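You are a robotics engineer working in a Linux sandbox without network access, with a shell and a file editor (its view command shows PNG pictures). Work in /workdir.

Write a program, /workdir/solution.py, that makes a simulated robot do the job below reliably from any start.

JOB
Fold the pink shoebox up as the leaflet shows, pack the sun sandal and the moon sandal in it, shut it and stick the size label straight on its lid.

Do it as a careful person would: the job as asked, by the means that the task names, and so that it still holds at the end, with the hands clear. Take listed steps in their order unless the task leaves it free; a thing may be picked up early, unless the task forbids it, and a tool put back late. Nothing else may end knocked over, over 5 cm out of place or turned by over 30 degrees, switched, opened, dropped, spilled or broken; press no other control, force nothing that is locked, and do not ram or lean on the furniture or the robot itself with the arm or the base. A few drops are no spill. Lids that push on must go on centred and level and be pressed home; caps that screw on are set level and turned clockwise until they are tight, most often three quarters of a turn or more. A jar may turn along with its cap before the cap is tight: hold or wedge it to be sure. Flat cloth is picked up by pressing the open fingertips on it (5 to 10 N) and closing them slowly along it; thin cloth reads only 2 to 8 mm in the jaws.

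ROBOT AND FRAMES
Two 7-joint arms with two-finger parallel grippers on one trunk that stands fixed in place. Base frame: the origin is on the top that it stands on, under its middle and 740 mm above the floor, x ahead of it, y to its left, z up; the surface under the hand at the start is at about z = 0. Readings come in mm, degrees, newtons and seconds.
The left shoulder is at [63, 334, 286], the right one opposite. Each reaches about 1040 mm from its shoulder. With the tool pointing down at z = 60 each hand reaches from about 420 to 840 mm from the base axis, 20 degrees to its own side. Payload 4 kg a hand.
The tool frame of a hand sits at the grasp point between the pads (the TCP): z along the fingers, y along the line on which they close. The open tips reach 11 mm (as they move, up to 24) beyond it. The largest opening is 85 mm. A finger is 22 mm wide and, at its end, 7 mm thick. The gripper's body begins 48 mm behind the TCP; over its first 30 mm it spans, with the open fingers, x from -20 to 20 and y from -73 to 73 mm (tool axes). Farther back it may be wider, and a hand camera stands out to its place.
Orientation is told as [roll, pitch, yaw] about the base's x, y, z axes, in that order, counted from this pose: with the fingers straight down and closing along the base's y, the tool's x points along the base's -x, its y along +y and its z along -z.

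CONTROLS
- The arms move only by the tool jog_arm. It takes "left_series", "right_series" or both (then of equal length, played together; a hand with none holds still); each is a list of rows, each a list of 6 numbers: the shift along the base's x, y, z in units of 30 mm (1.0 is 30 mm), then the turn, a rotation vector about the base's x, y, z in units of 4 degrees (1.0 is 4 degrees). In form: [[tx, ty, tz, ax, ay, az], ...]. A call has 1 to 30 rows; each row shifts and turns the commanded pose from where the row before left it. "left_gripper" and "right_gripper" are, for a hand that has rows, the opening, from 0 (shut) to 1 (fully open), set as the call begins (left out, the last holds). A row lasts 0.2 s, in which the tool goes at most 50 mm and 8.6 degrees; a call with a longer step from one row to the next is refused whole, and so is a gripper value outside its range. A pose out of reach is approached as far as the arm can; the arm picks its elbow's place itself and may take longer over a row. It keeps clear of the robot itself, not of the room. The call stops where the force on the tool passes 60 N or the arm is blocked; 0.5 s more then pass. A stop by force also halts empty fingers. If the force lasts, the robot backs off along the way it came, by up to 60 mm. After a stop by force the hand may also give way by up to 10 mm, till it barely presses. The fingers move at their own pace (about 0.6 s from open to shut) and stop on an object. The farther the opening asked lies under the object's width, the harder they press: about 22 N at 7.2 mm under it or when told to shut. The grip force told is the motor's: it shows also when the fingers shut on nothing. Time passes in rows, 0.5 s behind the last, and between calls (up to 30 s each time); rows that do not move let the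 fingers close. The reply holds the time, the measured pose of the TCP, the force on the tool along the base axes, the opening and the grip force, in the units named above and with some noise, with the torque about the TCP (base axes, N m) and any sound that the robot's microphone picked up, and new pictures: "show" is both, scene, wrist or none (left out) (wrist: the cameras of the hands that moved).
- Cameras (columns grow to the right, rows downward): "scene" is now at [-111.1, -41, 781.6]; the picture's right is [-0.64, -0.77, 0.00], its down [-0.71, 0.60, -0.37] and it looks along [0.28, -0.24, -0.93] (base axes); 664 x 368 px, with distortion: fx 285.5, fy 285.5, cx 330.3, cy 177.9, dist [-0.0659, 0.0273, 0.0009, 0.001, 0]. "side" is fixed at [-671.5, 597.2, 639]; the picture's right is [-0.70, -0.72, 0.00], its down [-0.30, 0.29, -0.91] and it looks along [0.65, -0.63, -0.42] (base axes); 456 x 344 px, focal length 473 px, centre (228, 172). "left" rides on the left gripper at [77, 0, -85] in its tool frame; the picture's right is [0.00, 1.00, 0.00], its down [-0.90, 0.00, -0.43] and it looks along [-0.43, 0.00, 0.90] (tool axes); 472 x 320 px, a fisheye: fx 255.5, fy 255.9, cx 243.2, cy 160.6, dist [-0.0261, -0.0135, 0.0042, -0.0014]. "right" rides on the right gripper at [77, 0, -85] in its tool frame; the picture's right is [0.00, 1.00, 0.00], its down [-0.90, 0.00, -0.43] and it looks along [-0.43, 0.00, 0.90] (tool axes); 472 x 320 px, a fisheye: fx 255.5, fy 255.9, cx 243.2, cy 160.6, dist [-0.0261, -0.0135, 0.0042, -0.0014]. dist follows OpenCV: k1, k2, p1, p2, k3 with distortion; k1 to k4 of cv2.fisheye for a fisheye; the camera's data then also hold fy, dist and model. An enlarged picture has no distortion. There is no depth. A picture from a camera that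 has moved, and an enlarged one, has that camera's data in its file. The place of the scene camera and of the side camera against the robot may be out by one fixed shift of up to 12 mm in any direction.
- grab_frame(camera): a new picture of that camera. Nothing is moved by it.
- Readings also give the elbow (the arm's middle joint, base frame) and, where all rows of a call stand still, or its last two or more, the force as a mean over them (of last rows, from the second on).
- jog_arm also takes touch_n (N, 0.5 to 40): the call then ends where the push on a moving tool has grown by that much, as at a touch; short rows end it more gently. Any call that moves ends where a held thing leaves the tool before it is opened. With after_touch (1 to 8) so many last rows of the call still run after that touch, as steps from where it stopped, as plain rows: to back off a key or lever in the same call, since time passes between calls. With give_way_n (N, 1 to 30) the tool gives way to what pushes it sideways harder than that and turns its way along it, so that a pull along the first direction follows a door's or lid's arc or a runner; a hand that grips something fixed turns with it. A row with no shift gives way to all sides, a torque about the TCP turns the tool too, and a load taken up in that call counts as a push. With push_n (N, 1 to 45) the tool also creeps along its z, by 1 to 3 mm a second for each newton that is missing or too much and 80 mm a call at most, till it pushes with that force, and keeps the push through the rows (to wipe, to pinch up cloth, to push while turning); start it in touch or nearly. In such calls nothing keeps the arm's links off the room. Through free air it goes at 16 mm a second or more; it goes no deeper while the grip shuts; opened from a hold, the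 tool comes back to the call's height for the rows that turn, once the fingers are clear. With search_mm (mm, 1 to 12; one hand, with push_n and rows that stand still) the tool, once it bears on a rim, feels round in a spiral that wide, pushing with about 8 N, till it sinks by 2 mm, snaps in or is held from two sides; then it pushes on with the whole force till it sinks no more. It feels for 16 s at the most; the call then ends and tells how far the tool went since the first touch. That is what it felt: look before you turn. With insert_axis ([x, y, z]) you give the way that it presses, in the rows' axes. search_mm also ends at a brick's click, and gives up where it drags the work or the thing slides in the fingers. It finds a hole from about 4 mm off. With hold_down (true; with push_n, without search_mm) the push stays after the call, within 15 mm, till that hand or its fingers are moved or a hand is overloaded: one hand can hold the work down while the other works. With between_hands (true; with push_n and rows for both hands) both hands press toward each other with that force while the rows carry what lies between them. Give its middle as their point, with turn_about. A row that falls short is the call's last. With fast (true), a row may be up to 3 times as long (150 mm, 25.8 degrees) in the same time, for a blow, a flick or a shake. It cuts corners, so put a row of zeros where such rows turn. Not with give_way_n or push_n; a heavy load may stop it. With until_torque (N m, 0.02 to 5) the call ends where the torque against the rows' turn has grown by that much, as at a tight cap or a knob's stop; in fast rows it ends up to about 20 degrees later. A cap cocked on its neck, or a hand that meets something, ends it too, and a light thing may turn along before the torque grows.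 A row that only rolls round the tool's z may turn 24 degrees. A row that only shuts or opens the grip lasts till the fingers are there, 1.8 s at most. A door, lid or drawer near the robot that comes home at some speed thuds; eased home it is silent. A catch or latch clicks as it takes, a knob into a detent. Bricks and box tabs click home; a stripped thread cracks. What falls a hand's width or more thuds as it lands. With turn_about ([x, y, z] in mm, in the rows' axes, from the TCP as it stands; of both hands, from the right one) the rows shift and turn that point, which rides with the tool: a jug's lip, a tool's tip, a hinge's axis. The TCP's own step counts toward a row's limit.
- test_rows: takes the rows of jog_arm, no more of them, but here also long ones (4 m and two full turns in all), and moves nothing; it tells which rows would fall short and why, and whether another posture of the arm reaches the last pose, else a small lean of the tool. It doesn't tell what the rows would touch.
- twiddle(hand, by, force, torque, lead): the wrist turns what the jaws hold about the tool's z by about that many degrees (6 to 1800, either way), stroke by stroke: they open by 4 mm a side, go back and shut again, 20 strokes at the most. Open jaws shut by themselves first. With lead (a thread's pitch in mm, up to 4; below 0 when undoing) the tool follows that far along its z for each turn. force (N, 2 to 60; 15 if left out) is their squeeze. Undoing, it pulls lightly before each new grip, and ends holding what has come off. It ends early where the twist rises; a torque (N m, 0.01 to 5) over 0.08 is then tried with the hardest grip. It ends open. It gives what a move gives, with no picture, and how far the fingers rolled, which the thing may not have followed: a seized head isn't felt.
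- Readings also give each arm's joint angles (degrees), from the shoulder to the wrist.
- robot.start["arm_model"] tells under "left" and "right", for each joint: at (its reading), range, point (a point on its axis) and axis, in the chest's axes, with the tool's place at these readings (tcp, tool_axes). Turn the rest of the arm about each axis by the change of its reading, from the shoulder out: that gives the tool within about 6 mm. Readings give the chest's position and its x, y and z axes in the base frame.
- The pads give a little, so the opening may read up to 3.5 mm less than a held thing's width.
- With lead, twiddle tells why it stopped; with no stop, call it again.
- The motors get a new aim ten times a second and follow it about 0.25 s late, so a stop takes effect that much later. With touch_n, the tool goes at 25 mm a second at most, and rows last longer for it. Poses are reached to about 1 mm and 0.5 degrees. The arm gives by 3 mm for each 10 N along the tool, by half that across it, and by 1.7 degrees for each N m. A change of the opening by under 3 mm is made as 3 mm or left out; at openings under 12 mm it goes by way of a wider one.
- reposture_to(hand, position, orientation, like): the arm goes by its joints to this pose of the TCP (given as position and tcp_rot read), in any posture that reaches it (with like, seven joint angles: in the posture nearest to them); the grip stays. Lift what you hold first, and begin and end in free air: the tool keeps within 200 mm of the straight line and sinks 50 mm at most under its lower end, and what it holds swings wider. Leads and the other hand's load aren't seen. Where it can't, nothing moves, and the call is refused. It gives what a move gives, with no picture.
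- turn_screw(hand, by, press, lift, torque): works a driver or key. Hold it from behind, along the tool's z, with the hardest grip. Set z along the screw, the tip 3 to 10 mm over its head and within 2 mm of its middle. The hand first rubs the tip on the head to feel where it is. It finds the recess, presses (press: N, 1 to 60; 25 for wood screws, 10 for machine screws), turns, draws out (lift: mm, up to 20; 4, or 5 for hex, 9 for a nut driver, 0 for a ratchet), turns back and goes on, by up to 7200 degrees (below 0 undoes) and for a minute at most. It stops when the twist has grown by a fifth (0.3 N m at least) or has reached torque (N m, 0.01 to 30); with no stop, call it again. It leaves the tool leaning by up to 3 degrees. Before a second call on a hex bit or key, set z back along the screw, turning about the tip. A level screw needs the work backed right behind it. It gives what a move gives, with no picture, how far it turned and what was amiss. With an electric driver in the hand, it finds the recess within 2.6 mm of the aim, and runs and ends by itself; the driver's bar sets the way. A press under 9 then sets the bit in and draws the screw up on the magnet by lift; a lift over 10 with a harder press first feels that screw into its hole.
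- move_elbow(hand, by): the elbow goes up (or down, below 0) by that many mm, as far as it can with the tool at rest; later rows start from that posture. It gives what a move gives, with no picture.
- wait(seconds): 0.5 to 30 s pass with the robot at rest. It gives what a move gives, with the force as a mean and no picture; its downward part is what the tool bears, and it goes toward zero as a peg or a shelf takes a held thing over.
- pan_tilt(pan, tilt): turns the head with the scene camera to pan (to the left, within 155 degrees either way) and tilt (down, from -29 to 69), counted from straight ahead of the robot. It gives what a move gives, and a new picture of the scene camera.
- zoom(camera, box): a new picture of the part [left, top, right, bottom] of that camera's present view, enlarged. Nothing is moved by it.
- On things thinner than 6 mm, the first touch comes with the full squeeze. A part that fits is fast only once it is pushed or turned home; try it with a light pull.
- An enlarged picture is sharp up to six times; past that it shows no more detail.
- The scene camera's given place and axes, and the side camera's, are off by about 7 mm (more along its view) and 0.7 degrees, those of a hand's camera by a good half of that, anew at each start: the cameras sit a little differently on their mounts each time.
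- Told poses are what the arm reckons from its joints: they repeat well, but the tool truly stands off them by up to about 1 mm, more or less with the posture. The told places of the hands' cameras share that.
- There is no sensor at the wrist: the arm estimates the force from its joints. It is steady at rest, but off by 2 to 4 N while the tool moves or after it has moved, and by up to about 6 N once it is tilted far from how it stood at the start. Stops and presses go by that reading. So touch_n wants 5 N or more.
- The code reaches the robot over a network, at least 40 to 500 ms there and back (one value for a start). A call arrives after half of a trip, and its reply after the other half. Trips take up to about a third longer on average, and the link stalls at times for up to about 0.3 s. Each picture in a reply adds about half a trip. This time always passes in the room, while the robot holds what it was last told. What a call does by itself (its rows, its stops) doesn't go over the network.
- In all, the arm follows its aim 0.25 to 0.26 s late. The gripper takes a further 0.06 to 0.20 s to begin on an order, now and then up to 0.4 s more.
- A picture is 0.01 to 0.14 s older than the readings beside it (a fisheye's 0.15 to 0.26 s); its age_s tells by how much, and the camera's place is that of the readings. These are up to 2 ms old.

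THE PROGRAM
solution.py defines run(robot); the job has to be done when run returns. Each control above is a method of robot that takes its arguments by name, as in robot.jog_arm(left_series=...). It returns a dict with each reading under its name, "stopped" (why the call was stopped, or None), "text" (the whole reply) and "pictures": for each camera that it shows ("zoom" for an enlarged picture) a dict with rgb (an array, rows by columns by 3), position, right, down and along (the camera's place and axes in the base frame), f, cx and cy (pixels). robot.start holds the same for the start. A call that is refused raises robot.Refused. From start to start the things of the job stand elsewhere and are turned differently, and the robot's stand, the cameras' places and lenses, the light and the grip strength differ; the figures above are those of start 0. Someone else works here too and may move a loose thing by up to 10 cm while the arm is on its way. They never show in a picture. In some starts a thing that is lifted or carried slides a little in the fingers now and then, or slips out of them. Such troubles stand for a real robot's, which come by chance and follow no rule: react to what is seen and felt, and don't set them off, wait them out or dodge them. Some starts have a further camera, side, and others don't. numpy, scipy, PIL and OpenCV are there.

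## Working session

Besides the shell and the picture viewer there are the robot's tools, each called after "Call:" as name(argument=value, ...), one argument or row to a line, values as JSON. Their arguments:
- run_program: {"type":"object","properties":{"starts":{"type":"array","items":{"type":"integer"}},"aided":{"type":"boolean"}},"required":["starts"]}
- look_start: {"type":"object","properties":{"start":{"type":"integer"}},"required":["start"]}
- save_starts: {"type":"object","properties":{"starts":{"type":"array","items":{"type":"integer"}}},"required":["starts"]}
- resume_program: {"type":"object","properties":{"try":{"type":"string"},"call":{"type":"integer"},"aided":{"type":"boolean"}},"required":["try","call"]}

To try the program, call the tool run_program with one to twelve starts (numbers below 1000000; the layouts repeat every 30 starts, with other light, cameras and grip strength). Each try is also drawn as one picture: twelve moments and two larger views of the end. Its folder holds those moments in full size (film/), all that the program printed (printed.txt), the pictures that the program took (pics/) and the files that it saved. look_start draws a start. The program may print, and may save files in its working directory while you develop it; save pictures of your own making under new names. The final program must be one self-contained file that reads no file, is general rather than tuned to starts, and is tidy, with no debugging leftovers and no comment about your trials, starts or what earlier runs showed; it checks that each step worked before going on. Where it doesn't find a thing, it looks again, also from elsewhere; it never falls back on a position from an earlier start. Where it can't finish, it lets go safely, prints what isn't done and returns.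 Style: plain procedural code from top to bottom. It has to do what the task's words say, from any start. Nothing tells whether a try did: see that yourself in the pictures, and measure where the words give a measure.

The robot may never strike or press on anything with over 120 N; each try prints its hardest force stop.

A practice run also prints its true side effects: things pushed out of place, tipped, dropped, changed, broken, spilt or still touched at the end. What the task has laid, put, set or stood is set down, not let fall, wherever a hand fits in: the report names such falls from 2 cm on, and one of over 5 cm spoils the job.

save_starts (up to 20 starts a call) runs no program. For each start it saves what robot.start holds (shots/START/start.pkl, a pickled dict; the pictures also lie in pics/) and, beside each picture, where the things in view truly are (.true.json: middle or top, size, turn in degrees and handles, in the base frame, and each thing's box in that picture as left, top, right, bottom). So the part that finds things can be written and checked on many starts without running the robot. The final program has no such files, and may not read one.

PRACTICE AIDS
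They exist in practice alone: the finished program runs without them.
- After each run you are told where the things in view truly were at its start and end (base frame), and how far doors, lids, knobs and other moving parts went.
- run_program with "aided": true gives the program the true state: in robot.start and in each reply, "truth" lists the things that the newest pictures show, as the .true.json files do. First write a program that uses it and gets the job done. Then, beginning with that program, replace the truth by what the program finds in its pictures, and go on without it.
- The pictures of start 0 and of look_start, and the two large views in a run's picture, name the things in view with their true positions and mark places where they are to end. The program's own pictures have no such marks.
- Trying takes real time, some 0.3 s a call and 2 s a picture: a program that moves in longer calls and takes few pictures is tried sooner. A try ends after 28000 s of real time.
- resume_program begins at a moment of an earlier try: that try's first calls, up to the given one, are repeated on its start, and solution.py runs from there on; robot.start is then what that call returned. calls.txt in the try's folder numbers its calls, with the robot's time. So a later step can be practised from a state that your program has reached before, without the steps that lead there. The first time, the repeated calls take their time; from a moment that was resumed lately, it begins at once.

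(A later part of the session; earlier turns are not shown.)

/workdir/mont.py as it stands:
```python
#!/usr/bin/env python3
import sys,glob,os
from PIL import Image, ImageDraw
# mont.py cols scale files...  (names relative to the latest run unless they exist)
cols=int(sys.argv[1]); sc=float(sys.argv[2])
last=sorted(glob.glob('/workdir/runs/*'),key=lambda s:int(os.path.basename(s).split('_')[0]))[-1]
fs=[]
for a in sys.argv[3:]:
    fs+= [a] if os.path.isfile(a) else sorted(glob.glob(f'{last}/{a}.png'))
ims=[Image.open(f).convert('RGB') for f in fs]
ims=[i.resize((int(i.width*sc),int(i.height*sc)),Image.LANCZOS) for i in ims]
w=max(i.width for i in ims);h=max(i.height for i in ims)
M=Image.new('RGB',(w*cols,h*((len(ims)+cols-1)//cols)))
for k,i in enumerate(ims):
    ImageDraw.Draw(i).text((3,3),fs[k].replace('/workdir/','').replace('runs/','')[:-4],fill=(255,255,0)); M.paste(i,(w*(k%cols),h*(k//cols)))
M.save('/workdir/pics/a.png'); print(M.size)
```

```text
truly, parts that move: pink shoebox tuck flap turns from 90 (shut) to 0 (open) degrees: -0 at the start, -0 to 143.5 on the way, 88.1 at the end; pink shoebox left lid wing turns from 90 (shut) to 0 (open) degrees: 0 at the start, -1.5 to 164 on the way, 95.8 at the end; pink shoebox lid turns from 90 (shut) to 0 (open) degrees: -0 at the start, -89.3 to 91.5 on the way, 91.5 at the end; pink shoebox left back ear turns from 90 (shut) to 0 (open) degrees: 0 at the start, -4.5 to 148.2 on the way, 89.5 at the end; pink shoebox back wall turns from 90 (shut) to 0 (open) degrees: -0 at the start, -0.1 to 140 on the way, 90.5 at the end; pink shoebox right lid wing turns from 90 (shut) to 0 (open) degrees: 0 at the start, -1.1 to 164.6 on the way, 96.3 at the end; pink shoebox left wall top turns from 90 (shut) to 0 (open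) degrees: 0 at the start, 0 to 93 on the way, 92.2 at the end; pink shoebox left outer wall turns from 90 (shut) to 0 (open) degrees: -0 at the start, -0.1 to 90.5 on the way, 89.6 at the end

start 152: the program ran to its end; ended at 1399 s after 755 calls; force stops 0; side effects: none; picture: runs/082_start152/film.png
truly, at the start (base frame, mm): pink shoebox middle [19.0, 177.0, 1.0], turned -95.0 degrees; sun sandal middle [319.0, 433.0, 14.0], turned -133.0 degrees; pink shoebox inside top [23.0, 177.0, 2.0], turned -95.0 degrees; moon sandal middle [257.0, 274.0, 16.0], turned -85.0 degrees; size label middle [246.0, -160.0, 75.0], turned -112.0 degrees; leaflet middle [499.0, -9.0, 133.0], turned -90.0 degrees; pink shoebox tuck flap middle [295.0, 155.0, 1.0], turned to 0.0 degrees (shut 90.0, open 0.0); label feeder middle [280.0, -174.0, 38.0], turned -112.0 degrees; pink shoebox right lid wing middle [198.0, 56.0, 1.0], turned to 0.0 degrees (shut 90.0, open 0.0); pink shoebox lid middle [206.0, 162.0, 1.0], turned to -0.0 degrees (shut 90.0, open 0.0); pink shoebox right back ear middle [103.0, 57.0, 1.0], turned to -0.0 degrees (shut 90.0, open 0.0); pink shoebox left lid wing middle [215.0, 267.0, 1.0], turned to -0.0 degrees (shut 90.0, open 0.0); pink shoebox back wall middle [113.0, 169.0, 1.0], turned to -0.0 degrees (shut 90.0, open 0.0); orange t-shirt middle [205.0, 754.0, 26.0], its own corners (two of the hem, then the upper outer ends) [[223.0, 746.0, 1.0], [188.0, 805.0, 1.0], [167.0, 841.0, 5.0], [271.0, 681.0, 1.0]], the middle of its top edge [204.0, 869.0, 1.0], 24% lying open; pink shoebox right outer wall middle [10.0, 55.0, 1.0], turned to -0.0 degrees (shut 90.0, open 0.0); pink shoebox right wall top middle [7.0,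 19.0, 1.0], turned to -0.0 degrees (shut 90.0, open 0.0)
truly, at the end (base frame, mm): pink shoebox middle [344.0, 387.0, 1.0], turned 18.0 degrees; sun sandal middle [335.0, 414.0, 16.0], turned -71.0 degrees; pink shoebox inside top [343.0, 391.0, 2.0], turned 18.0 degrees; moon sandal middle [349.0, 361.0, 16.0], turned -74.0 degrees; size label middle [362.0, 395.0, 68.0], turned 18.0 degrees; pink shoebox right wall top middle [426.0, 413.0, 69.0], turned to 94.5 degrees (shut 90.0, open 0.0); pink shoebox lid middle [344.0, 387.0, 67.0], turned to 91.3 degrees (shut 90.0, open 0.0); pink shoebox right lid wing middle [418.0, 410.0, 41.0], turned to 96.1 degrees (shut 90.0, open 0.0); pink shoebox right back ear middle [416.0, 444.0, 33.0], turned to 89.6 degrees (shut 90.0, open 0.0); pink shoebox right inner wall middle [423.0, 412.0, 35.0], turned to 84.9 degrees (shut 90.0, open 0.0); pink shoebox left wall top middle [262.0, 361.0, 69.0], turned to 89.8 degrees (shut 90.0, open 0.0); pink shoebox right outer wall middle [428.0, 414.0, 35.0], turned to 89.6 degrees (shut 90.0, open 0.0); pink shoebox back wall middle [326.0, 444.0, 35.0], turned to 90.7 degrees (shut 90.0, open 0.0); pink shoebox right front ear middle [436.0, 381.0, 34.0], turned to 89.5 degrees (shut 90.0, open 0.0); pink shoebox front wall middle [362.0, 329.0, 35.0], turned to 89.4 degrees (shut 90.0, open 0.0); pink shoebox tuck flap middle [362.0, 331.0, 34.0], turned to 88.3 degrees (shut 90.0, open 0.0)
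truly, parts that move: pink shoebox tuck flap turns from 90 (shut) to 0 (open) degrees: 0 at the start, 0 to 141.4 on the way, 88.3 at the end; pink shoebox right lid wing turns from 90 (shut) to 0 (open) degrees: 0 at the start, -1.2 to 164.7 on the way, 96.1 at the end; pink shoebox lid turns from 90 (shut) to 0 (open) degrees: -0 at the start, -90.1 to 91.5 on the way, 91.3 at the end; pink shoebox right back ear turns from 90 (shut) to 0 (open) degrees: -0 at the start, -3.5 to 148.2 on the way, 89.6 at the end; pink shoebox left lid wing turns from 90 (shut) to 0 (open) degrees: -0 at the start, -1.6 to 164.1 on the way, 95.9 at the end; pink shoebox back wall turns from 90 (shut) to 0 (open) degrees: -0 at the start, -0.1 to 138.2 on the way, 90.7 at the end; pink shoebox right outer wall turns from 90 (shut) to 0 (open) degrees: -0 at the start, -0.1 to 90.5 on the way, 89.6 at the end; pink shoebox right wall top turns from 90 (shut) to 0 (open) degrees: -0 at the start, -0.2 to 96.1 on the way, 94.5 at the end
Trying again: the box does not come to a place where the hands can work on it.

start 154: the program ran to its end; ended at 2250 s after 993 calls; force stops 0; side effects: none; picture: runs/082_start154/film.png
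truly, at the start (base frame, mm): pink shoebox middle [44.0, -161.0, 1.0], turned -97.0 degrees; sun sandal middle [218.0, 209.0, 14.0], turned 67.0 degrees; pink shoebox inside top [48.0, -161.0, 2.0], turned -97.0 degrees; moon sandal middle [238.0, 77.0, 14.0], turned -104.0 degrees; size label middle [269.0, -348.0, 75.0], turned -100.0 degrees; leaflet middle [497.0, -59.0, 133.0], turned -91.0 degrees; sample box lid middle [353.0, -725.0, 16.0], turned 0.0 degrees; heel tip carton middle [558.0, -750.0, 12.0], turned -180.0 degrees; label feeder middle [306.0, -354.0, 38.0], turned -100.0 degrees; pink shoebox tuck flap middle [319.0, -195.0, 1.0], turned to -0.0 degrees (shut 90.0, open 0.0); pink shoebox left lid wing middle [244.0, -79.0, 1.0], turned to 0.0 degrees (shut 90.0, open 0.0)
truly, at the end (base frame, mm): pink shoebox middle [298.0, 267.0, 1.0], turned 179.0 degrees; sun sandal middle [301.0, 233.0, 16.0], turned -91.0 degrees; pink shoebox inside top [298.0, 263.0, 2.0], turned 179.0 degrees; moon sandal middle [296.0, 292.0, 16.0], turned 87.0 degrees; size label middle [280.0, 261.0, 68.0], turned 179.0 degrees; leaflet middle [498.0, -59.0, 133.0], turned -91.0 degrees; orange t-shirt middle [205.0, 554.0, 26.0], its own corners (two of the hem, then the upper outer ends) [[223.0, 546.0, 1.0], [189.0, 605.0, 1.0], [167.0, 641.0, 5.0], [272.0, 481.0, 1.0]], the middle of its top edge [204.0, 669.0, 1.0], 24% lying open; pink shoebox left wall top middle [384.0, 266.0, 69.0], turned to 94.4 degrees (shut 90.0, open 0.0); pink shoebox back wall middle [297.0, 208.0, 35.0], turned to 91.1 degrees (shut 90.0, open 0.0); pink shoebox left back ear middle [384.0, 234.0, 33.0], turned to 89.6 degrees (shut 90.0, open 0.0); pink shoebox lid middle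 [298.0, 267.0, 67.0], turned to 90.9 degrees (shut 90.0, open 0.0); pink shoebox left lid wing middle [375.0, 267.0, 41.0], turned to 96.0 degrees (shut 90.0, open 0.0)
truly, parts that move: pink shoebox tuck flap turns from 90 (shut) to 0 (open) degrees: -0 at the start, -0 to 142 on the way, 88.7 at the end; pink shoebox left lid wing turns from 90 (shut) to 0 (open) degrees: 0 at the start, -1.5 to 163.9 on the way, 96 at the end; pink shoebox back wall turns from 90 (shut) to 0 (open) degrees: -0 at the start, -0.1 to 141.9 on the way, 91.1 at the end; pink shoebox lid turns from 90 (shut) to 0 (open) degrees: -0 at the start, -90.4 to 91.5 on the way, 90.9 at the end; pink shoebox left back ear turns from 90 (shut) to 0 (open) degrees: 0 at the start, -7.7 to 148.8 on the way, 89.6 at the end; pink shoebox right back ear turns from 90 (shut) to 0 (open) degrees: 0 at the start, -7.7 to 148.6 on the way, 89.6 at the end; pink shoebox right lid wing turns from 90 (shut) to 0 (open) degrees: 0 at the start, -1.5 to 165.5 on the way, 97 at the end; pink shoebox left outer wall turns from 90 (shut) to 0 (open) degrees: -0 at the start, -0.1 to 90.5 on the way, 89.6 at the end
Trying again: the hands find no way to the work.
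Trying again: the box does not come to a place where the hands can work on it.

start 157: the program ran to its end; ended at 1325 s after 652 calls; force stops 0; side effects: none; picture: runs/082_start157/film.png
truly, at the start (base frame, mm): pink shoebox middle [23.0, -158.0, 1.0], turned -90.0 degrees; sun sandal middle [202.0, 158.0, 14.0], turned -129.0 degrees; pink shoebox inside top [27.0, -158.0, 2.0], turned -90.0 degrees; moon sandal middle [236.0, 27.0, 14.0], turned -74.0 degrees; size label middle [227.0, -425.0, 75.0], turned -96.0 degrees; leaflet middle [451.0, -245.0, 133.0], turned -92.0 degrees; pink shoebox tuck flap middle [300.0, -159.0, 1.0], turned to -0.0 degrees (shut 90.0, open 0.0); pink shoebox left lid wing middle [212.0, -53.0, 1.0], turned to 0.0 degrees (shut 90.0, open 0.0); heel tip carton middle [508.0, -800.0, 12.0], turned -180.0 degrees; pink shoebox lid middle [210.0, -159.0, 1.0], turned to -0.0 degrees (shut 90.0, open 0.0); sample box lid middle [303.0, -775.0, 16.0], turned 0.0 degrees; label feeder middle [263.0, -428.0, 38.0], turned -96.0 degrees; pink shoebox left back ear middle [116.0, -45.0, 1.0], turned to 0.0 degrees (shut 90.0, open 0.0); pink shoebox back wall middle [117.0, -158.0, 1.0], turned to -0.0 degrees (shut 90.0, open 0.0); pink shoebox right lid wing middle [211.0, -264.0, 1.0], turned to 0.0 degrees (shut 90.0, open 0.0); pink shoebox left wall top middle [24.0, 1.0, 1.0], turned to 0.0 degrees (shut 90.0, open 0.0)
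truly, at the end (base frame, mm): pink shoebox middle [235.0, -94.0, 1.0], turned 112.0 degrees; sun sandal middle [205.0, -107.0, 16.0], turned -161.0 degrees; pink shoebox inside top [232.0, -95.0, 2.0], turned 112.0 degrees; moon sandal middle [260.0, -84.0, 16.0], turned -160.0 degrees; size label middle [230.0, -77.0, 68.0], turned 112.0 degrees; pink shoebox right wall top middle [204.0, -14.0, 69.0], turned to 94.6 degrees (shut 90.0, open 0.0); pink shoebox front wall middle [292.0, -72.0, 35.0], turned to 89.3 degrees (shut 90.0, open 0.0); pink shoebox left wall top middle [267.0, -174.0, 69.0], turned to 91.2 degrees (shut 90.0, open 0.0); pink shoebox lid middle [235.0, -94.0, 67.0], turned to 91.0 degrees (shut 90.0, open 0.0); pink shoebox tuck flap middle [290.0, -72.0, 34.0], turned to 88.6 degrees (shut 90.0, open 0.0); pink shoebox right front ear middle [235.0, -2.0, 34.0], turned to 89.5 degrees (shut 90.0, open 0.0); pink shoebox right lid wing middle [207.0, -22.0, 41.0], turned to 95.4 degrees (shut 90.0, open 0.0); pink shoebox right inner wall middle [205.0, -16.0, 35.0], turned to 84.8 degrees (shut 90.0, open 0.0); pink shoebox right outer wall middle [203.0, -12.0, 35.0], turned to 89.6 degrees (shut 90.0, open 0.0); pink shoebox left lid wing middle [264.0, -166.0, 41.0], turned to 95.4 degrees (shut 90.0, open 0.0); leaflet middle [451.0, -245.0, 133.0], turned -92.0 degrees
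truly, parts that move: pink shoebox tuck flap turns from 90 (shut) to 0 (open) degrees: -0 at the start, -0 to 145.1 on the way, 88.6 at the end; pink shoebox left lid wing turns from 90 (shut) to 0 (open) degrees: 0 at the start, -1.5 to 163.3 on the way, 95.4 at the end; pink shoebox lid turns from 90 (shut) to 0 (open) degrees: -0 at the start, -89.3 to 91.1 on the way, 91 at the end; pink shoebox left back ear turns from 90 (shut) to 0 (open) degrees: 0 at the start, -7.8 to 148.6 on the way, 89.6 at the end; pink shoebox back wall turns from 90 (shut) to 0 (open) degrees: -0 at the start, -0.1 to 142 on the way, 91 at the end; pink shoebox right lid wing turns from 90 (shut) to 0 (open) degrees: 0 at the start, -1.6 to 163.3 on the way, 95.4 at the end; pink shoebox left wall top turns from 90 (shut) to 0 (open) degrees: 0 at the start, 0 to 94.1 on the way, 91.2 at the end; pink shoebox right back ear turns from 90 (shut) to 0 (open) degrees: 0 at the start, -7.8 to 148 on the way, 89.6 at the end

start 164: the program ran to its end; ended at 1249 s after 666 calls; force stops 0; side effects: none; picture: runs/082_start164/film.png
truly, at the start (base frame, mm): pink shoebox middle [23.0, -167.0, 1.0], turned -79.0 degrees; sun sandal middle [179.0, 212.0, 14.0], turned -102.0 degrees; pink shoebox inside top [27.0, -166.0, 2.0], turned -79.0 degrees; moon sandal middle [263.0, 18.0, 15.0], turned -1.0 degrees; size label middle [243.0, -504.0, 75.0], turned -115.0 degrees; leaflet middle [494.0, -195.0, 133.0], turned -80.0 degrees; pink shoebox tuck flap middle [294.0, -113.0, 1.0], turned to -0.0 degrees (shut 90.0, open 0.0); pink shoebox left lid wing middle [187.0, -27.0, 1.0], turned to 0.0 degrees (shut 90.0, open 0.0); pink shoebox lid middle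 [206.0, -131.0, 1.0], turned to -0.0 degrees (shut 90.0, open 0.0); label feeder middle [276.0, -519.0, 38.0], turned -115.0 degrees; pink shoebox right lid wing middle [228.0, -234.0, 1.0], turned to 0.0 degrees (shut 90.0, open 0.0); pink shoebox left back ear middle [91.0, -38.0, 1.0], turned to 0.0 degrees (shut 90.0, open 0.0); pink shoebox back wall middle [115.0, -149.0, 1.0], turned to 0.0 degrees (shut 90.0, open 0.0); pink shoebox right back ear middle [135.0, -260.0, 1.0], turned to -0.0 degrees (shut 90.0, open 0.0); sample box lid middle [353.0, -825.0, 16.0], turned 0.0 degrees
truly, at the end (base frame, mm): pink shoebox middle [236.0, -108.0, 1.0], turned -138.0 degrees; sun sandal middle [257.0, -133.0, 16.0], turned 137.0 degrees; pink shoebox inside top [239.0, -111.0, 2.0], turned -138.0 degrees; moon sandal middle [223.0, -88.0, 16.0], turned -50.0 degrees; size label middle [224.0, -121.0, 68.0], turned -139.0 degrees; pink shoebox left wall top middle [300.0, -50.0, 69.0], turned to 94.7 degrees (shut 90.0, open 0.0); leaflet middle [494.0, -195.0, 133.0], turned -80.0 degrees; pink shoebox lid middle [237.0, -108.0, 67.0], turned to 91.5 degrees (shut 90.0, open 0.0); pink shoebox left front ear middle [278.0, -25.0, 34.0], turned to 89.5 degrees (shut 90.0, open 0.0); pink shoebox left lid wing middle [294.0, -56.0, 41.0], turned to 96.0 degrees (shut 90.0, open 0.0); pink shoebox front wall middle [196.0, -63.0, 35.0], turned to 89.6 degrees (shut 90.0, open 0.0); pink shoebox left outer wall middle [302.0, -49.0, 35.0], turned to 89.6 degrees (shut 90.0, open 0.0); pink shoebox left inner wall middle [298.0, -52.0, 35.0], turned to 84.7 degrees (shut 90.0, open 0.0); pink shoebox tuck flap middle [197.0, -65.0, 34.0], turned to 88.1 degrees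 (shut 90.0, open 0.0); pink shoebox left back ear middle [322.0, -74.0, 33.0], turned to 89.6 degrees (shut 90.0, open 0.0); pink shoebox right wall top middle [173.0, -166.0, 69.0], turned to 90.5 degrees (shut 90.0, open 0.0)
truly, parts that move: pink shoebox tuck flap turns from 90 (shut) to 0 (open) degrees: -0 at the start, -0.1 to 141.7 on the way, 88.1 at the end; pink shoebox left lid wing turns from 90 (shut) to 0 (open) degrees: 0 at the start, -1.6 to 164.6 on the way, 96 at the end; pink shoebox lid turns from 90 (shut) to 0 (open) degrees: -0 at the start, -90.6 to 91.5 on the way, 91.5 at the end; pink shoebox right lid wing turns from 90 (shut) to 0 (open) degrees: 0 at the start, -1.6 to 164.5 on the way, 96.1 at the end; pink shoebox left back ear turns from 90 (shut) to 0 (open) degrees: 0 at the start, -7.5 to 148.9 on the way, 89.6 at the end; pink shoebox back wall turns from 90 (shut) to 0 (open) degrees: 0 at the start, -0.1 to 141.8 on the way, 90.5 at the end; pink shoebox right back ear turns from 90 (shut) to 0 (open) degrees: -0 at the start, -7.5 to 148.4 on the way, 89.5 at the end; pink shoebox left outer wall turns from 90 (shut) to 0 (open) degrees: 0 at the start, -0.1 to 90.5 on the way, 89.6 at the end

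start 166: the program ran to its end; ended at 1319 s after 653 calls; force stops 0; side effects: none; picture: runs/082_start166/film.png
truly, at the start (base frame, mm): pink shoebox middle [39.0, 157.0, 1.0], turned -99.0 degrees; sun sandal middle [220.0, 491.0, 14.0], turned 103.0 degrees; pink shoebox inside top [43.0, 156.0, 2.0], turned -99.0 degrees; moon sandal middle [282.0, 280.0, 15.0], turned 62.0 degrees; size label middle [239.0, -215.0, 75.0], turned -95.0 degrees; leaflet middle [516.0, -33.0, 133.0], turned -91.0 degrees; pink shoebox tuck flap middle [312.0, 112.0, 1.0], turned to 0.0 degrees (shut 90.0, open 0.0); pink shoebox right lid wing middle [207.0, 22.0, 1.0], turned to 0.0 degrees (shut 90.0, open 0.0); pink shoebox lid middle [223.0, 126.0, 1.0], turned to -0.0 degrees (shut 90.0, open 0.0); pink shoebox left lid wing middle [242.0, 230.0, 1.0], turned to -0.0 degrees (shut 90.0, open 0.0); label feeder middle [276.0, -218.0, 38.0], turned -95.0 degrees; pink shoebox back wall middle [132.0, 141.0, 1.0], turned to -0.0 degrees (shut 90.0, open 0.0); orange t-shirt middle [205.0, 754.0, 26.0], its own corners (two of the hem, then the upper outer ends) [[223.0, 746.0, 1.0], [189.0, 805.0, 1.0], [167.0, 841.0, 5.0], [271.0, 681.0, 1.0]], the middle of its top edge [205.0, 869.0, 1.0], 24% lying open; pink shoebox right back ear middle [112.0, 30.0, 1.0], turned to 0.0 degrees (shut 90.0, open 0.0)
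truly, at the end (base frame, mm): pink shoebox middle [400.0, 360.0, 1.0], turned 22.0 degrees; sun sandal middle [385.0, 391.0, 16.0], turned -69.0 degrees; pink shoebox inside top [398.0, 363.0, 2.0], turned 22.0 degrees; moon sandal middle [400.0, 337.0, 16.0], turned 109.0 degrees; size label middle [416.0, 367.0, 68.0], turned 21.0 degrees; pink shoebox left wall top middle [320.0, 328.0, 69.0], turned to 91.9 degrees (shut 90.0, open 0.0); pink shoebox lid middle [400.0, 360.0, 67.0], turned to 90.9 degrees (shut 90.0, open 0.0); pink shoebox front wall middle [422.0, 304.0, 35.0], turned to 89.3 degrees (shut 90.0, open 0.0); pink shoebox tuck flap middle [422.0, 305.0, 34.0], turned to 88.7 degrees (shut 90.0, open 0.0); pink shoebox left front ear middle [332.0, 297.0, 34.0], turned to 89.5 degrees (shut 90.0, open 0.0); pink shoebox left lid wing middle [329.0, 331.0, 41.0], turned to 96.5 degrees (shut 90.0, open 0.0); pink shoebox left inner wall middle [323.0, 329.0, 35.0], turned to 87.5 degrees (shut 90.0, open 0.0); pink shoebox left outer wall middle [318.0, 327.0, 35.0], turned to 89.6 degrees (shut 90.0, open 0.0); pink shoebox right wall top middle [480.0, 392.0, 69.0], turned to 93.6 degrees (shut 90.0, open 0.0); pink shoebox left back ear middle [308.0, 358.0, 33.0], turned to 89.6 degrees (shut 90.0, open 0.0); leaflet middle [516.0, -33.0, 133.0], turned -91.0 degrees
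truly, parts that move: pink shoebox tuck flap turns from 90 (shut) to 0 (open) degrees: 0 at the start, 0 to 145.5 on the way, 88.7 at the end; pink shoebox right lid wing turns from 90 (shut) to 0 (open) degrees: 0 at the start, -1.6 to 158.8 on the way, 93.2 at the end; pink shoebox lid turns from 90 (shut) to 0 (open) degrees: -0 at the start, -89.1 to 91.2 on the way, 90.9 at the end; pink shoebox left lid wing turns from 90 (shut) to 0 (open) degrees: -0 at the start, -0 to 164.9 on the way, 96.5 at the end; pink shoebox back wall turns from 90 (shut) to 0 (open) degrees: -0 at the start, -0.1 to 142.5 on the way, 91.1 at the end; pink shoebox right back ear turns from 90 (shut) to 0 (open) degrees: 0 at the start, -8.8 to 147.8 on the way, 89.6 at the end; pink shoebox left back ear turns from 90 (shut) to 0 (open) degrees: 0 at the start, -8.8 to 148.5 on the way, 89.6 at the end; pink shoebox left outer wall turns from 90 (shut) to 0 (open) degrees: -0 at the start, -0 to 90.5 on the way, 89.6 at the end

start 172: the program ran to its end; ended at 1439 s after 764 calls; force stops 0; side effects: none; picture: runs/082_start172/film.png
truly, at the start (base frame, mm): pink shoebox middle [62.0, 167.0, 1.0], turned -99.0 degrees; sun sandal middle [251.0, 448.0, 14.0], turned -160.0 degrees; pink shoebox inside top [66.0, 166.0, 2.0], turned -99.0 degrees; moon sandal middle [253.0, 266.0, 16.0], turned -112.0 degrees; size label middle [248.0, -201.0, 75.0], turned -89.0 degrees; leaflet middle [508.0, 163.0, 133.0], turned -89.0 degrees; pink shoebox tuck flap middle [336.0, 125.0, 1.0], turned to 0.0 degrees (shut 90.0, open 0.0); pink shoebox right lid wing middle [232.0, 34.0, 1.0], turned to 0.0 degrees (shut 90.0, open 0.0); label feeder middle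 [285.0, -201.0, 38.0], turned -89.0 degrees; pink shoebox lid middle [247.0, 139.0, 1.0], turned to 0.0 degrees (shut 90.0, open 0.0); pink shoebox right back ear middle [137.0, 42.0, 1.0], turned to 0.0 degrees (shut 90.0, open 0.0); pink shoebox left lid wing middle [264.0, 243.0, 1.0], turned to -0.0 degrees (shut 90.0, open 0.0); pink shoebox back wall middle [155.0, 153.0, 1.0], turned to -0.0 degrees (shut 90.0, open 0.0); pink shoebox left back ear middle [171.0, 264.0, 1.0], turned to -0.0 degrees (shut 90.0, open 0.0); pink shoebox right outer wall middle [44.0, 46.0, 1.0], turned to -0.0 degrees (shut 90.0, open 0.0); pink shoebox right wall top middle [39.0, 10.0, 1.0], turned to 0.0 degrees (shut 90.0, open 0.0)
truly, at the end (base frame, mm): pink shoebox middle [245.0, 247.0, 1.0], turned 130.0 degrees; sun sandal middle [229.0, 218.0, 16.0], turned 45.0 degrees; pink shoebox inside top [241.0, 245.0, 2.0], turned 130.0 degrees; moon sandal middle [267.0, 261.0, 16.0], turned 37.0 degrees; size label middle [232.0, 263.0, 68.0], turned 126.0 degrees; leaflet middle [512.0, 160.0, 133.0], turned -89.0 degrees; pink shoebox left wall top middle [300.0, 181.0, 69.0], turned to 88.9 degrees (shut 90.0, open 0.0); label feeder middle [285.0, -201.0, 38.0], turned -89.0 degrees; pink shoebox front wall middle [291.0, 286.0, 35.0], turned to 89.2 degrees (shut 90.0, open 0.0); pink shoebox left front ear middle [325.0, 203.0, 34.0], turned to 89.5 degrees (shut 90.0, open 0.0); pink shoebox tuck flap middle [289.0, 285.0, 34.0], turned to 88.8 degrees (shut 90.0, open 0.0); pink shoebox left outer wall middle [301.0, 179.0, 35.0], turned to 89.6 degrees (shut 90.0, open 0.0); pink shoebox left back ear middle [275.0, 160.0, 33.0], turned to 89.6 degrees (shut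 90.0, open 0.0); pink shoebox left lid wing middle [295.0, 188.0, 41.0], turned to 95.2 degrees (shut 90.0, open 0.0); pink shoebox left inner wall middle [298.0, 183.0, 36.0], turned to 90.5 degrees (shut 90.0, open 0.0); pink shoebox lid middle [245.0, 247.0, 67.0], turned to 90.9 degrees (shut 90.0, open 0.0)
truly, parts that move: pink shoebox tuck flap turns from 90 (shut) to 0 (open) degrees: 0 at the start, 0 to 142.1 on the way, 88.8 at the end; pink shoebox right lid wing turns from 90 (shut) to 0 (open) degrees: 0 at the start, -1.5 to 164.5 on the way, 96 at the end; pink shoebox lid turns from 90 (shut) to 0 (open) degrees: 0 at the start, -88.4 to 91.1 on the way, 90.9 at the end; pink shoebox right back ear turns from 90 (shut) to 0 (open) degrees: 0 at the start, -2.7 to 147.9 on the way, 89.6 at the end; pink shoebox left lid wing turns from 90 (shut) to 0 (open) degrees: -0 at the start, -1.1 to 163.6 on the way, 95.2 at the end; pink shoebox back wall turns from 90 (shut) to 0 (open) degrees: -0 at the start, -0.1 to 138.1 on the way, 91.1 at the end; pink shoebox left back ear turns from 90 (shut) to 0 (open) degrees: -0 at the start, -5 to 148.1 on the way, 89.6 at the end; pink shoebox right outer wall turns from 90 (shut) to 0 (open) degrees: -0 at the start, -0.1 to 90.4 on the way, 89.6 at the end

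start 169: the program ran to its end; ended at 1474 s after 663 calls; force stops 0; side effects: none; picture: runs/082_start169/film.png
truly, at the start (base frame, mm): pink shoebox middle [404.0, 388.0, 1.0], turned 93.0 degrees; sun sandal middle [189.0, 113.0, 14.0], turned -178.0 degrees; pink shoebox inside top [400.0, 388.0, 2.0], turned 93.0 degrees; moon sandal middle [121.0, 232.0, 14.0], turned 103.0 degrees; size label middle [164.0, 675.0, 75.0], turned 61.0 degrees; pink shoebox right outer wall middle [397.0, 511.0, 1.0], turned to -0.0 degrees (shut 90.0, open 0.0); pink shoebox right wall top middle [395.0, 547.0, 1.0], turned to 0.0 degrees (shut 90.0, open 0.0); pink shoebox right back ear middle [305.0, 496.0, 1.0], turned to 0.0 degrees (shut 90.0, open 0.0); pink shoebox right inner wall middle [392.0, 583.0, 1.0], turned to 0.0 degrees (shut 90.0, open 0.0); pink shoebox right front ear middle [490.0, 507.0, 1.0], turned to -0.0 degrees (shut 90.0, open 0.0); pink shoebox back wall middle [310.0, 383.0, 1.0], turned to -0.0 degrees (shut 90.0, open 0.0); pink shoebox right lid wing middle [210.0, 483.0, 1.0], turned to 0.0 degrees (shut 90.0, open 0.0); pink shoebox front wall middle [498.0, 394.0, 1.0], turned to -0.0 degrees (shut 90.0, open 0.0); pink shoebox lid middle [218.0, 377.0, 1.0], turned to -0.0 degrees (shut 90.0, open 0.0); pink shoebox left inner wall middle [416.0, 194.0, 1.0], turned to 0.0 degrees (shut 90.0, open 0.0); pink shoebox left back ear middle [319.0, 270.0, 1.0], turned to 0.0 degrees (shut 90.0, open 0.0)
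truly, at the end (base frame, mm): pink shoebox middle [370.0, -23.0, 1.0], turned -84.0 degrees; sun sandal middle [403.0, -23.0, 16.0], turned -178.0 degrees; pink shoebox inside top [374.0, -22.0, 2.0], turned -84.0 degrees; moon sandal middle [342.0, -27.0, 16.0], turned -174.0 degrees; size label middle [372.0, -43.0, 68.0], turned -84.0 degrees; pink shoebox left wall top middle [361.0, 63.0, 69.0], turned to 91.2 degrees (shut 90.0, open 0.0); pink shoebox lid middle [370.0, -23.0, 67.0], turned to 91.5 degrees (shut 90.0, open 0.0); pink shoebox left lid wing middle [362.0, 54.0, 41.0], turned to 96.3 degrees (shut 90.0, open 0.0); pink shoebox left outer wall middle [361.0, 65.0, 35.0], turned to 89.6 degrees (shut 90.0, open 0.0); pink shoebox left inner wall middle [361.0, 60.0, 35.0], turned to 88.1 degrees (shut 90.0, open 0.0); pink shoebox left front ear middle [328.0, 59.0, 34.0], turned to 89.5 degrees (shut 90.0, open 0.0); pink shoebox left back ear middle [393.0, 66.0, 33.0], turned to 89.5 degrees (shut 90.0, open 0.0); pink shoebox front wall middle [310.0, -29.0, 35.0], turned to 89.6 degrees (shut 90.0, open 0.0); pink shoebox tuck flap middle [312.0, -29.0, 34.0], turned to 88.1 degrees (shut 90.0, open 0.0); pink shoebox back wall middle [429.0, -17.0, 35.0], turned to 90.5 degrees (shut 90.0, open 0.0); pink shoebox right wall top middle [379.0, -109.0, 69.0], turned to 89.2 degrees (shut 90.0, open 0.0)
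truly, parts that move: pink shoebox right outer wall turns from 90 (shut) to 0 (open) degrees: -0 at the start, -0.1 to 90.5 on the way, 89.6 at the end; pink shoebox right wall top turns from 90 (shut) to 0 (open) degrees: 0 at the start, 0 to 90.4 on the way, 89.2 at the end; pink shoebox right back ear turns from 90 (shut) to 0 (open) degrees: 0 at the start, -7.5 to 148.2 on the way, 89.5 at the end; pink shoebox right inner wall turns from 90 (shut) to 0 (open) degrees: 0 at the start, -0.2 to 138.9 on the way, 90.2 at the end; pink shoebox right front ear turns from 90 (shut) to 0 (open) degrees: -0 at the start, -71.5 to 148.2 on the way, 89.5 at the end; pink shoebox back wall turns from 90 (shut) to 0 (open) degrees: -0 at the start, -0.1 to 141.8 on the way, 90.5 at the end; pink shoebox right lid wing turns from 90 (shut) to 0 (open) degrees: 0 at the start, -1.3 to 165.5 on the way, 97.2 at the end; pink shoebox front wall turns from 90 (shut) to 0 (open) degrees: -0 at the start, -0 to 161.5 on the way, 89.6 at the end
```

```bash
cd /workdir; sed -n 30,75p runs/082_start159/calls.txt | awk '{printf "%s:%s:%s ", $1,$2,$4}'; echo; echo; tail -n 175 runs/082_start168/calls.txt | awk '{printf "%s:%s ", $1,substr($4,1,4)}'; echo; ls runs/082_start168/pics | grep png | tail -75 | tr '\n' ' '; echo;  ls runs/082_start159/pics | grep png | sed -n 20,50p | tr '\n' ' '
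```

```text
30:72.1:grab_frame 31:102.0:reposture_to 32:107.4:reposture_to 33:108.2:jog_arm 34:108.3:grab_frame 35:110.0:jog_arm 36:112.0:jog_arm 37:113.2:jog_arm 38:114.3:wait 39:115.9:jog_arm 40:120.0:reposture_to 41:121.2:jog_arm 42:123.8:jog_arm 43:124.8:jog_arm 44:127.0:jog_arm 45:128.7:reposture_to 46:128.8:grab_frame 47:132.0:reposture_to 48:134.7:reposture_to 49:134.8:grab_frame 50:134.9:grab_frame 51:137.7:pan_tilt 52:137.9:zoom 53:139.4:jog_arm 54:141.7:jog_arm 55:148.3:jog_arm 56:149.7:jog_arm 57:151.2:jog_arm 58:151.3:grab_frame 59:151.5:grab_frame 60:151.7:zoom 61:155.2:reposture_to 62:155.3:grab_frame 63:155.4:grab_frame 64:155.6:zoom 65:157.1:jog_arm 66:159.3:jog_arm 67:164.9:jog_arm 68:166.3:jog_arm 69:167.7:jog_arm 70:167.8:grab_frame 71:168.0:grab_frame 72:168.2:zoom 73:171.9:reposture_to 74:172.1:grab_frame 75:172.2:grab_frame 

343:grab 344:grab 345:zoom 346:repo 347:repo 348:grab 349:grab 350:zoom 351:jog_ 352:jog_ 353:jog_ 354:jog_ 355:jog_ 356:wait 357:jog_ 358:jog_ 359:jog_ 360:jog_ 361:jog_ 362:wait 363:jog_ 364:jog_ 365:jog_ 366:grab 367:grab 368:zoom 369:repo 370:repo 371:repo 372:grab 373:grab 374:zoom 375:jog_ 376:jog_ 377:jog_ 378:jog_ 379:jog_ 380:jog_ 381:jog_ 382:wait 383:jog_ 384:jog_ 385:jog_ 386:jog_ 387:jog_ 388:jog_ 389:grab 390:grab 391:zoom 392:repo 393:repo 394:repo 395:repo 396:repo 397:jog_ 398:grab 399:jog_ 400:jog_ 401:jog_ 402:wait 403:jog_ 404:repo 405:repo 406:grab 407:grab 408:zoom 409:repo 410:grab 411:pan_ 412:pan_ 413:pan_ 414:repo 415:repo 416:repo 417:repo 418:repo 419:grab 420:repo 421:grab 422:repo 423:grab 424:repo 425:jog_ 426:grab 427:jog_ 428:jog_ 429:jog_ 430:wait 431:jog_ 432:repo 433:repo 434:grab 435:repo 436:repo 437:jog_ 438:grab 439:jog_ 440:jog_ 441:jog_ 442:wait 443:jog_ 444:repo 445:repo 446:grab 447:repo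 448:repo 449:jog_ 450:grab 451:jog_ 452:jog_ 453:jog_ 454:wait 455:jog_ 456:repo 457:repo 458:grab 459:repo 460:repo 461:jog_ 462:grab 463:jog_ 464:jog_ 465:jog_ 466:wait 467:jog_ 468:repo 469:repo 470:grab 471:repo 472:repo 473:grab 474:grab 475:pan_ 476:zoom 477:jog_ 478:jog_ 479:jog_ 480:jog_ 481:jog_ 482:grab 483:grab 484:zoom 485:repo 486:repo 487:jog_ 488:grab 489:jog_ 490:jog_ 491:jog_ 492:wait 493:jog_ 494:repo 495:grab 496:repo 497:jog_ 498:grab 499:jog_ 500:jog_ 501:jog_ 502:wait 503:jog_ 504:repo 505:grab 506:repo 507:jog_ 508:grab 509:jog_ 510:jog_ 511:jog_ 512:wait 513:jog_ 514:repo 515:grab 516:repo 517:repo 
281_zoom.png 285_left.png 286_right.png 287_zoom.png 293_left.png 294_right.png 295_zoom.png 298_left.png 299_right.png 300_zoom.png 313_left.png 314_right.png 315_zoom.png 318_left.png 319_right.png 320_zoom.png 333_left.png 334_right.png 335_zoom.png 339_left.png 340_right.png 341_zoom.png 358_left.png 359_right.png 360_zoom.png 363_left.png 364_right.png 365_zoom.png 383_left.png 384_right.png 385_zoom.png 388_left.png 389_right.png 390_zoom.png 407_left.png 408_right.png 409_zoom.png 413_left.png 414_right.png 415_zoom.png 431_left.png 432_right.png 433_zoom.png 441_left.png 449_left.png 450_right.png 451_zoom.png 453_left.png 454_scene.png 455_scene.png 456_scene.png 462_left.png 464_left.png 466_right.png 469_right.png 478_right.png 482_right.png 490_right.png 494_right.png 503_right.png 507_right.png 515_right.png 519_left.png 520_right.png 521_scene.png 522_zoom.png 528_left.png 529_right.png 530_zoom.png 534_right.png 541_right.png 544_right.png 552_right.png 555_right.png 562_right.png 
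032_scene.png 033_scene.png 037_right.png 043_left.png 058_left.png 061_left.png 062_right.png 063_scene.png 064_zoom.png 071_left.png 072_right.png 073_zoom.png 075_left.png 076_right.png 077_zoom.png 085_left.png 086_right.png 087_zoom.png 089_left.png 090_right.png 091_zoom.png 098_left.png 099_right.png 100_zoom.png 103_left.png 104_right.png 105_zoom.png 112_left.png 113_right.png 114_zoom.png 116_left.png 
```

View /workdir/runs/082_start159/film.png

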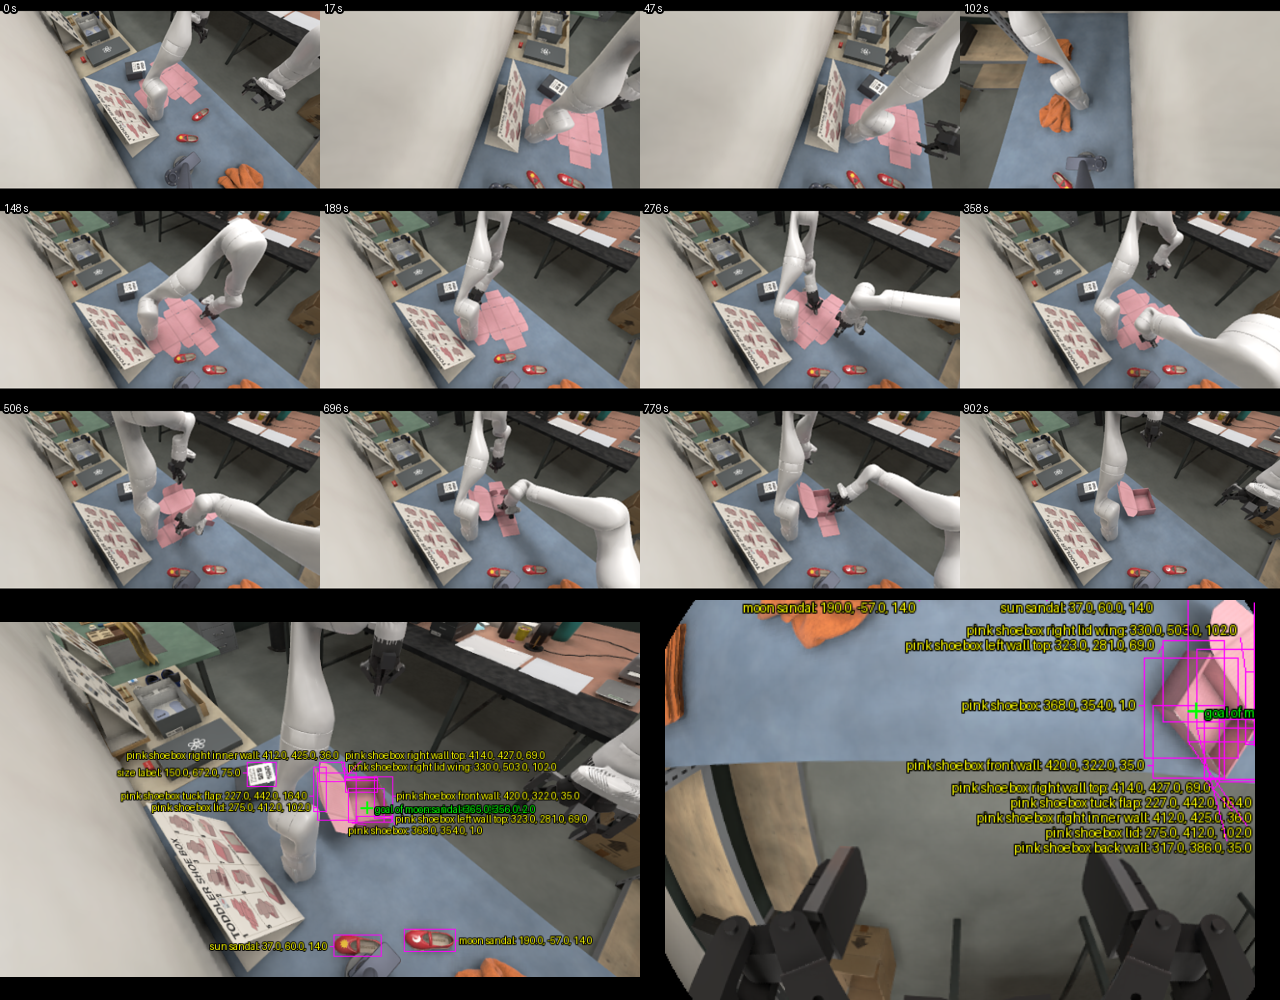

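View /workdir/runs/082_start168/film.png

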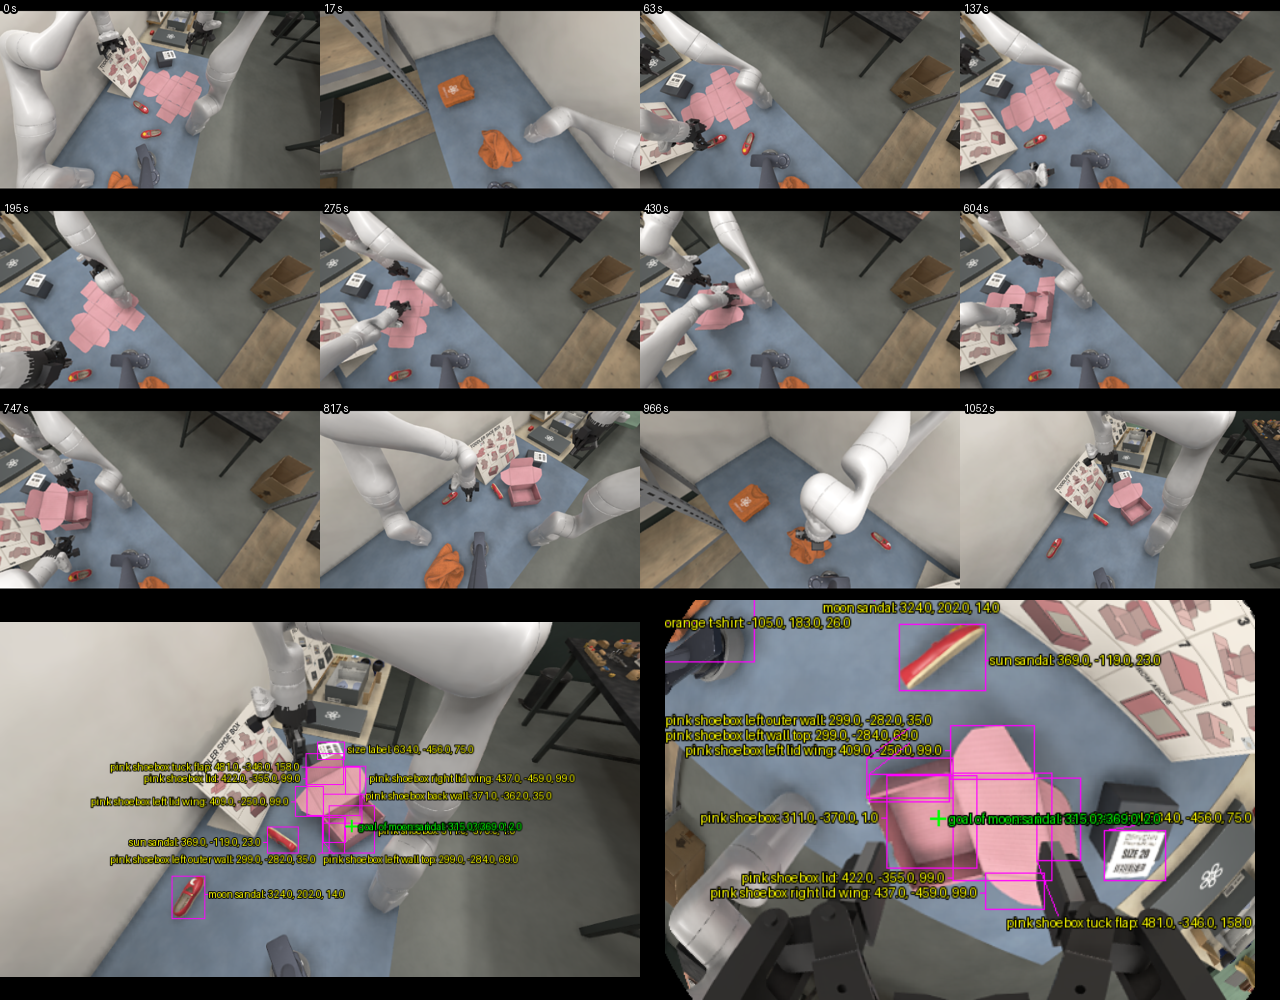

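```bash
cd /workdir && P=runs/082_start168/pics; ./mont.py 3 1 $P/441_left.png $P/449_left.png $P/464_left.png $P/466_right.png $P/469_right.png $P/541_right.png $P/544_right.png $P/562_right.png runs/082_start159/pics/058_left.png; cat dev/off.py; cat $P/466_right.json
```

```text
(1416, 960)
# offline helpers: exec(open('dev/off.py').read())
import pickle,sys,time,glob,json
from PIL import Image
for f_ in ('a_geo','b_arm','c_see'): exec(compile(open(f'/workdir/src/{f_}.py').read(),f_,'exec'))
np.set_printoptions(precision=1,suppress=True,linewidth=200)
def fresh():
    WORLD.clear(); WORLD.update(load={h: np.zeros((0, 4)) for h in HANDS}, solids={}, random=np.random.default_rng(0), folds={n: 0. for n in PANELS}, mounts={c:np.zeros(6) for c in ('scene',)+HANDS}, tints={}, clicks=0, poster=[], things={}, leeway=5)
def cam_of(s): return s['kind'].split()[-1] if s['kind'].split()[-1] in HANDS else 'scene'
def dev(s):
    WORLD['reading']=s['reading']; return developed(s,cam_of(s))
def data(n): return pickle.load(open(f'/workdir/data/{n}.pkl','rb'))
def tpose(t,z=0): return level_pose(*t['centre'][:2],t['yaw'],z)
def sheet(tiles,cols,name='a',scale=1):
    h=max(t.shape[0] for t in tiles); w=max(t.shape[1] for t in tiles); M=np.zeros((h*((len(tiles)+cols-1)//cols),w*cols,3),np.uint8)
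    for i,t in enumerate(tiles): M[h*(i//cols):h*(i//cols)+t.shape[0],w*(i%cols):w*(i%cols)+t.shape[1]]=t
    if scale!=1: M=cv2.resize(M,None,fx=scale,fy=scale,interpolation=cv2.INTER_AREA)
    Image.fromarray(M).save(f'/workdir/pics/{name}.png'); print(M.shape)
for f_ in ('c_fit','c_look','d_place','d_fold','e_shift','e_pack','f_label','g_main'): exec(compile(open(f'/workdir/src/{f_}.py').read(),f_,'exec'))
def room_of(n):
    fresh(); S=data(n); T=S[-1]['truth']; P=[dev(s) for s in S if not s['kind'].startswith('zoom')]
    map_room(P); WORLD['box']=tpose(T['pink shoebox'])
    b=covered([p[3] for p in PANELS.values()],WORLD['box'])
    for k in SANDALS: b|=covered([SANDAL],compose(tpose(T[k]),level_pose(0,0,90)))
    b=grown(b,25)
    for p in P: b|=chart([p],('table',))[0]>.9
    mark_bare(b); WORLD['label']=tpose(T['size label'],FEEDER_TOP); WORLD['reading']=S[0]['reading']
    return T
JOBS=[(tuck_lift_job,),(back_wall_job,),(front_wall_job,),(ear_job,'front',1),(ear_job,'back',1),(ear_job,'front',-1),(ear_job,'back',-1),(side_crease_job,1),(side_roll_job,1),(side_crease_job,-1),(side_roll_job,-1),(wing_job,1),(wing_job,-1),(raise_lid_job,),(tuck_in_job,),(press_lid_job,)]

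def look(run,i):
    L=pickle.load(open(f'/workdir/runs/{run}/look{i:03d}.pkl','rb'))
    m=WORLD.get('mounts') if WORLD.get('run')==run else None
    fresh(); WORLD.update({k:v for k,v in L['W'].items() if v is not None}); WORLD['run']=run
    if m: WORLD['mounts']=m
    P=[]
    for s in L['pictures']: WORLD['load']=s['load']; P.append(dev(s))
    return L,P
def overlay(p,box,folds,col=(0,255,0),im=None):
    im=p['rgb'].copy() if im is None else im
    for n,pose in panel_poses(folds,box).items():
        pts=place(pose,at_height(along_edges(PANELS[n][3],6),CARD/2)); ok=(pts-p['pose'][0])@p['pose'][1][:,2]>10
        for q in project(p,pts[ok]): cv2.circle(im,tuple(np.clip(q,-9,2000).round().astype(int).tolist()),0,col,-1)
    return im
def draw_map(extra=()):
    im=np.zeros(GRID.shape[:2]+(3,),np.uint8); im[distance_to(WORLD['table'],GRID)<0]=(70,100,150); im[WORLD['elbow room']==0]=(160,100,40)
    for k,s in WORLD['solids'].items(): im[distance_to(s,GRID+20*Z)<0]=(200,0,0) if k in SANDALS else (120,120,120)
    im[covered([place(p,at_height(PANELS[n][3],0))[:,:2] for n,p in panel_poses(WORLD['folds'],WORLD['box']).items()])]=(255,170,190)
    im[beside_posts(GRID+30*Z)<0]=255
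    return im[::-1,::-1].transpose(1,0,2)[50:-70,50:-50].copy()
def restore(name):
    c=pickle.load(open(f'/workdir/runs/{name}.pkl','rb')); WORLD.clear()
    WORLD.update({'leeway':5,**c['W']}, plan={(globals()[t[0]], *t[1:]): v for t, v in c['W']['plan'].items()}); return c['T']
{"position": [396.6, -84.7, 226.6], "right": [0.8663, -0.4996, -0.0014], "down": [-0.4498, -0.781, 0.4332], "along": [-0.2176, -0.3747, -0.9013], "f": 255.5, "cx": 243.2, "cy": 160.6, "fy": 255.9, "dist": [-0.0261, -0.0135, 0.0042, -0.0014], "model": "fisheye", "age_s": 0.22}
```

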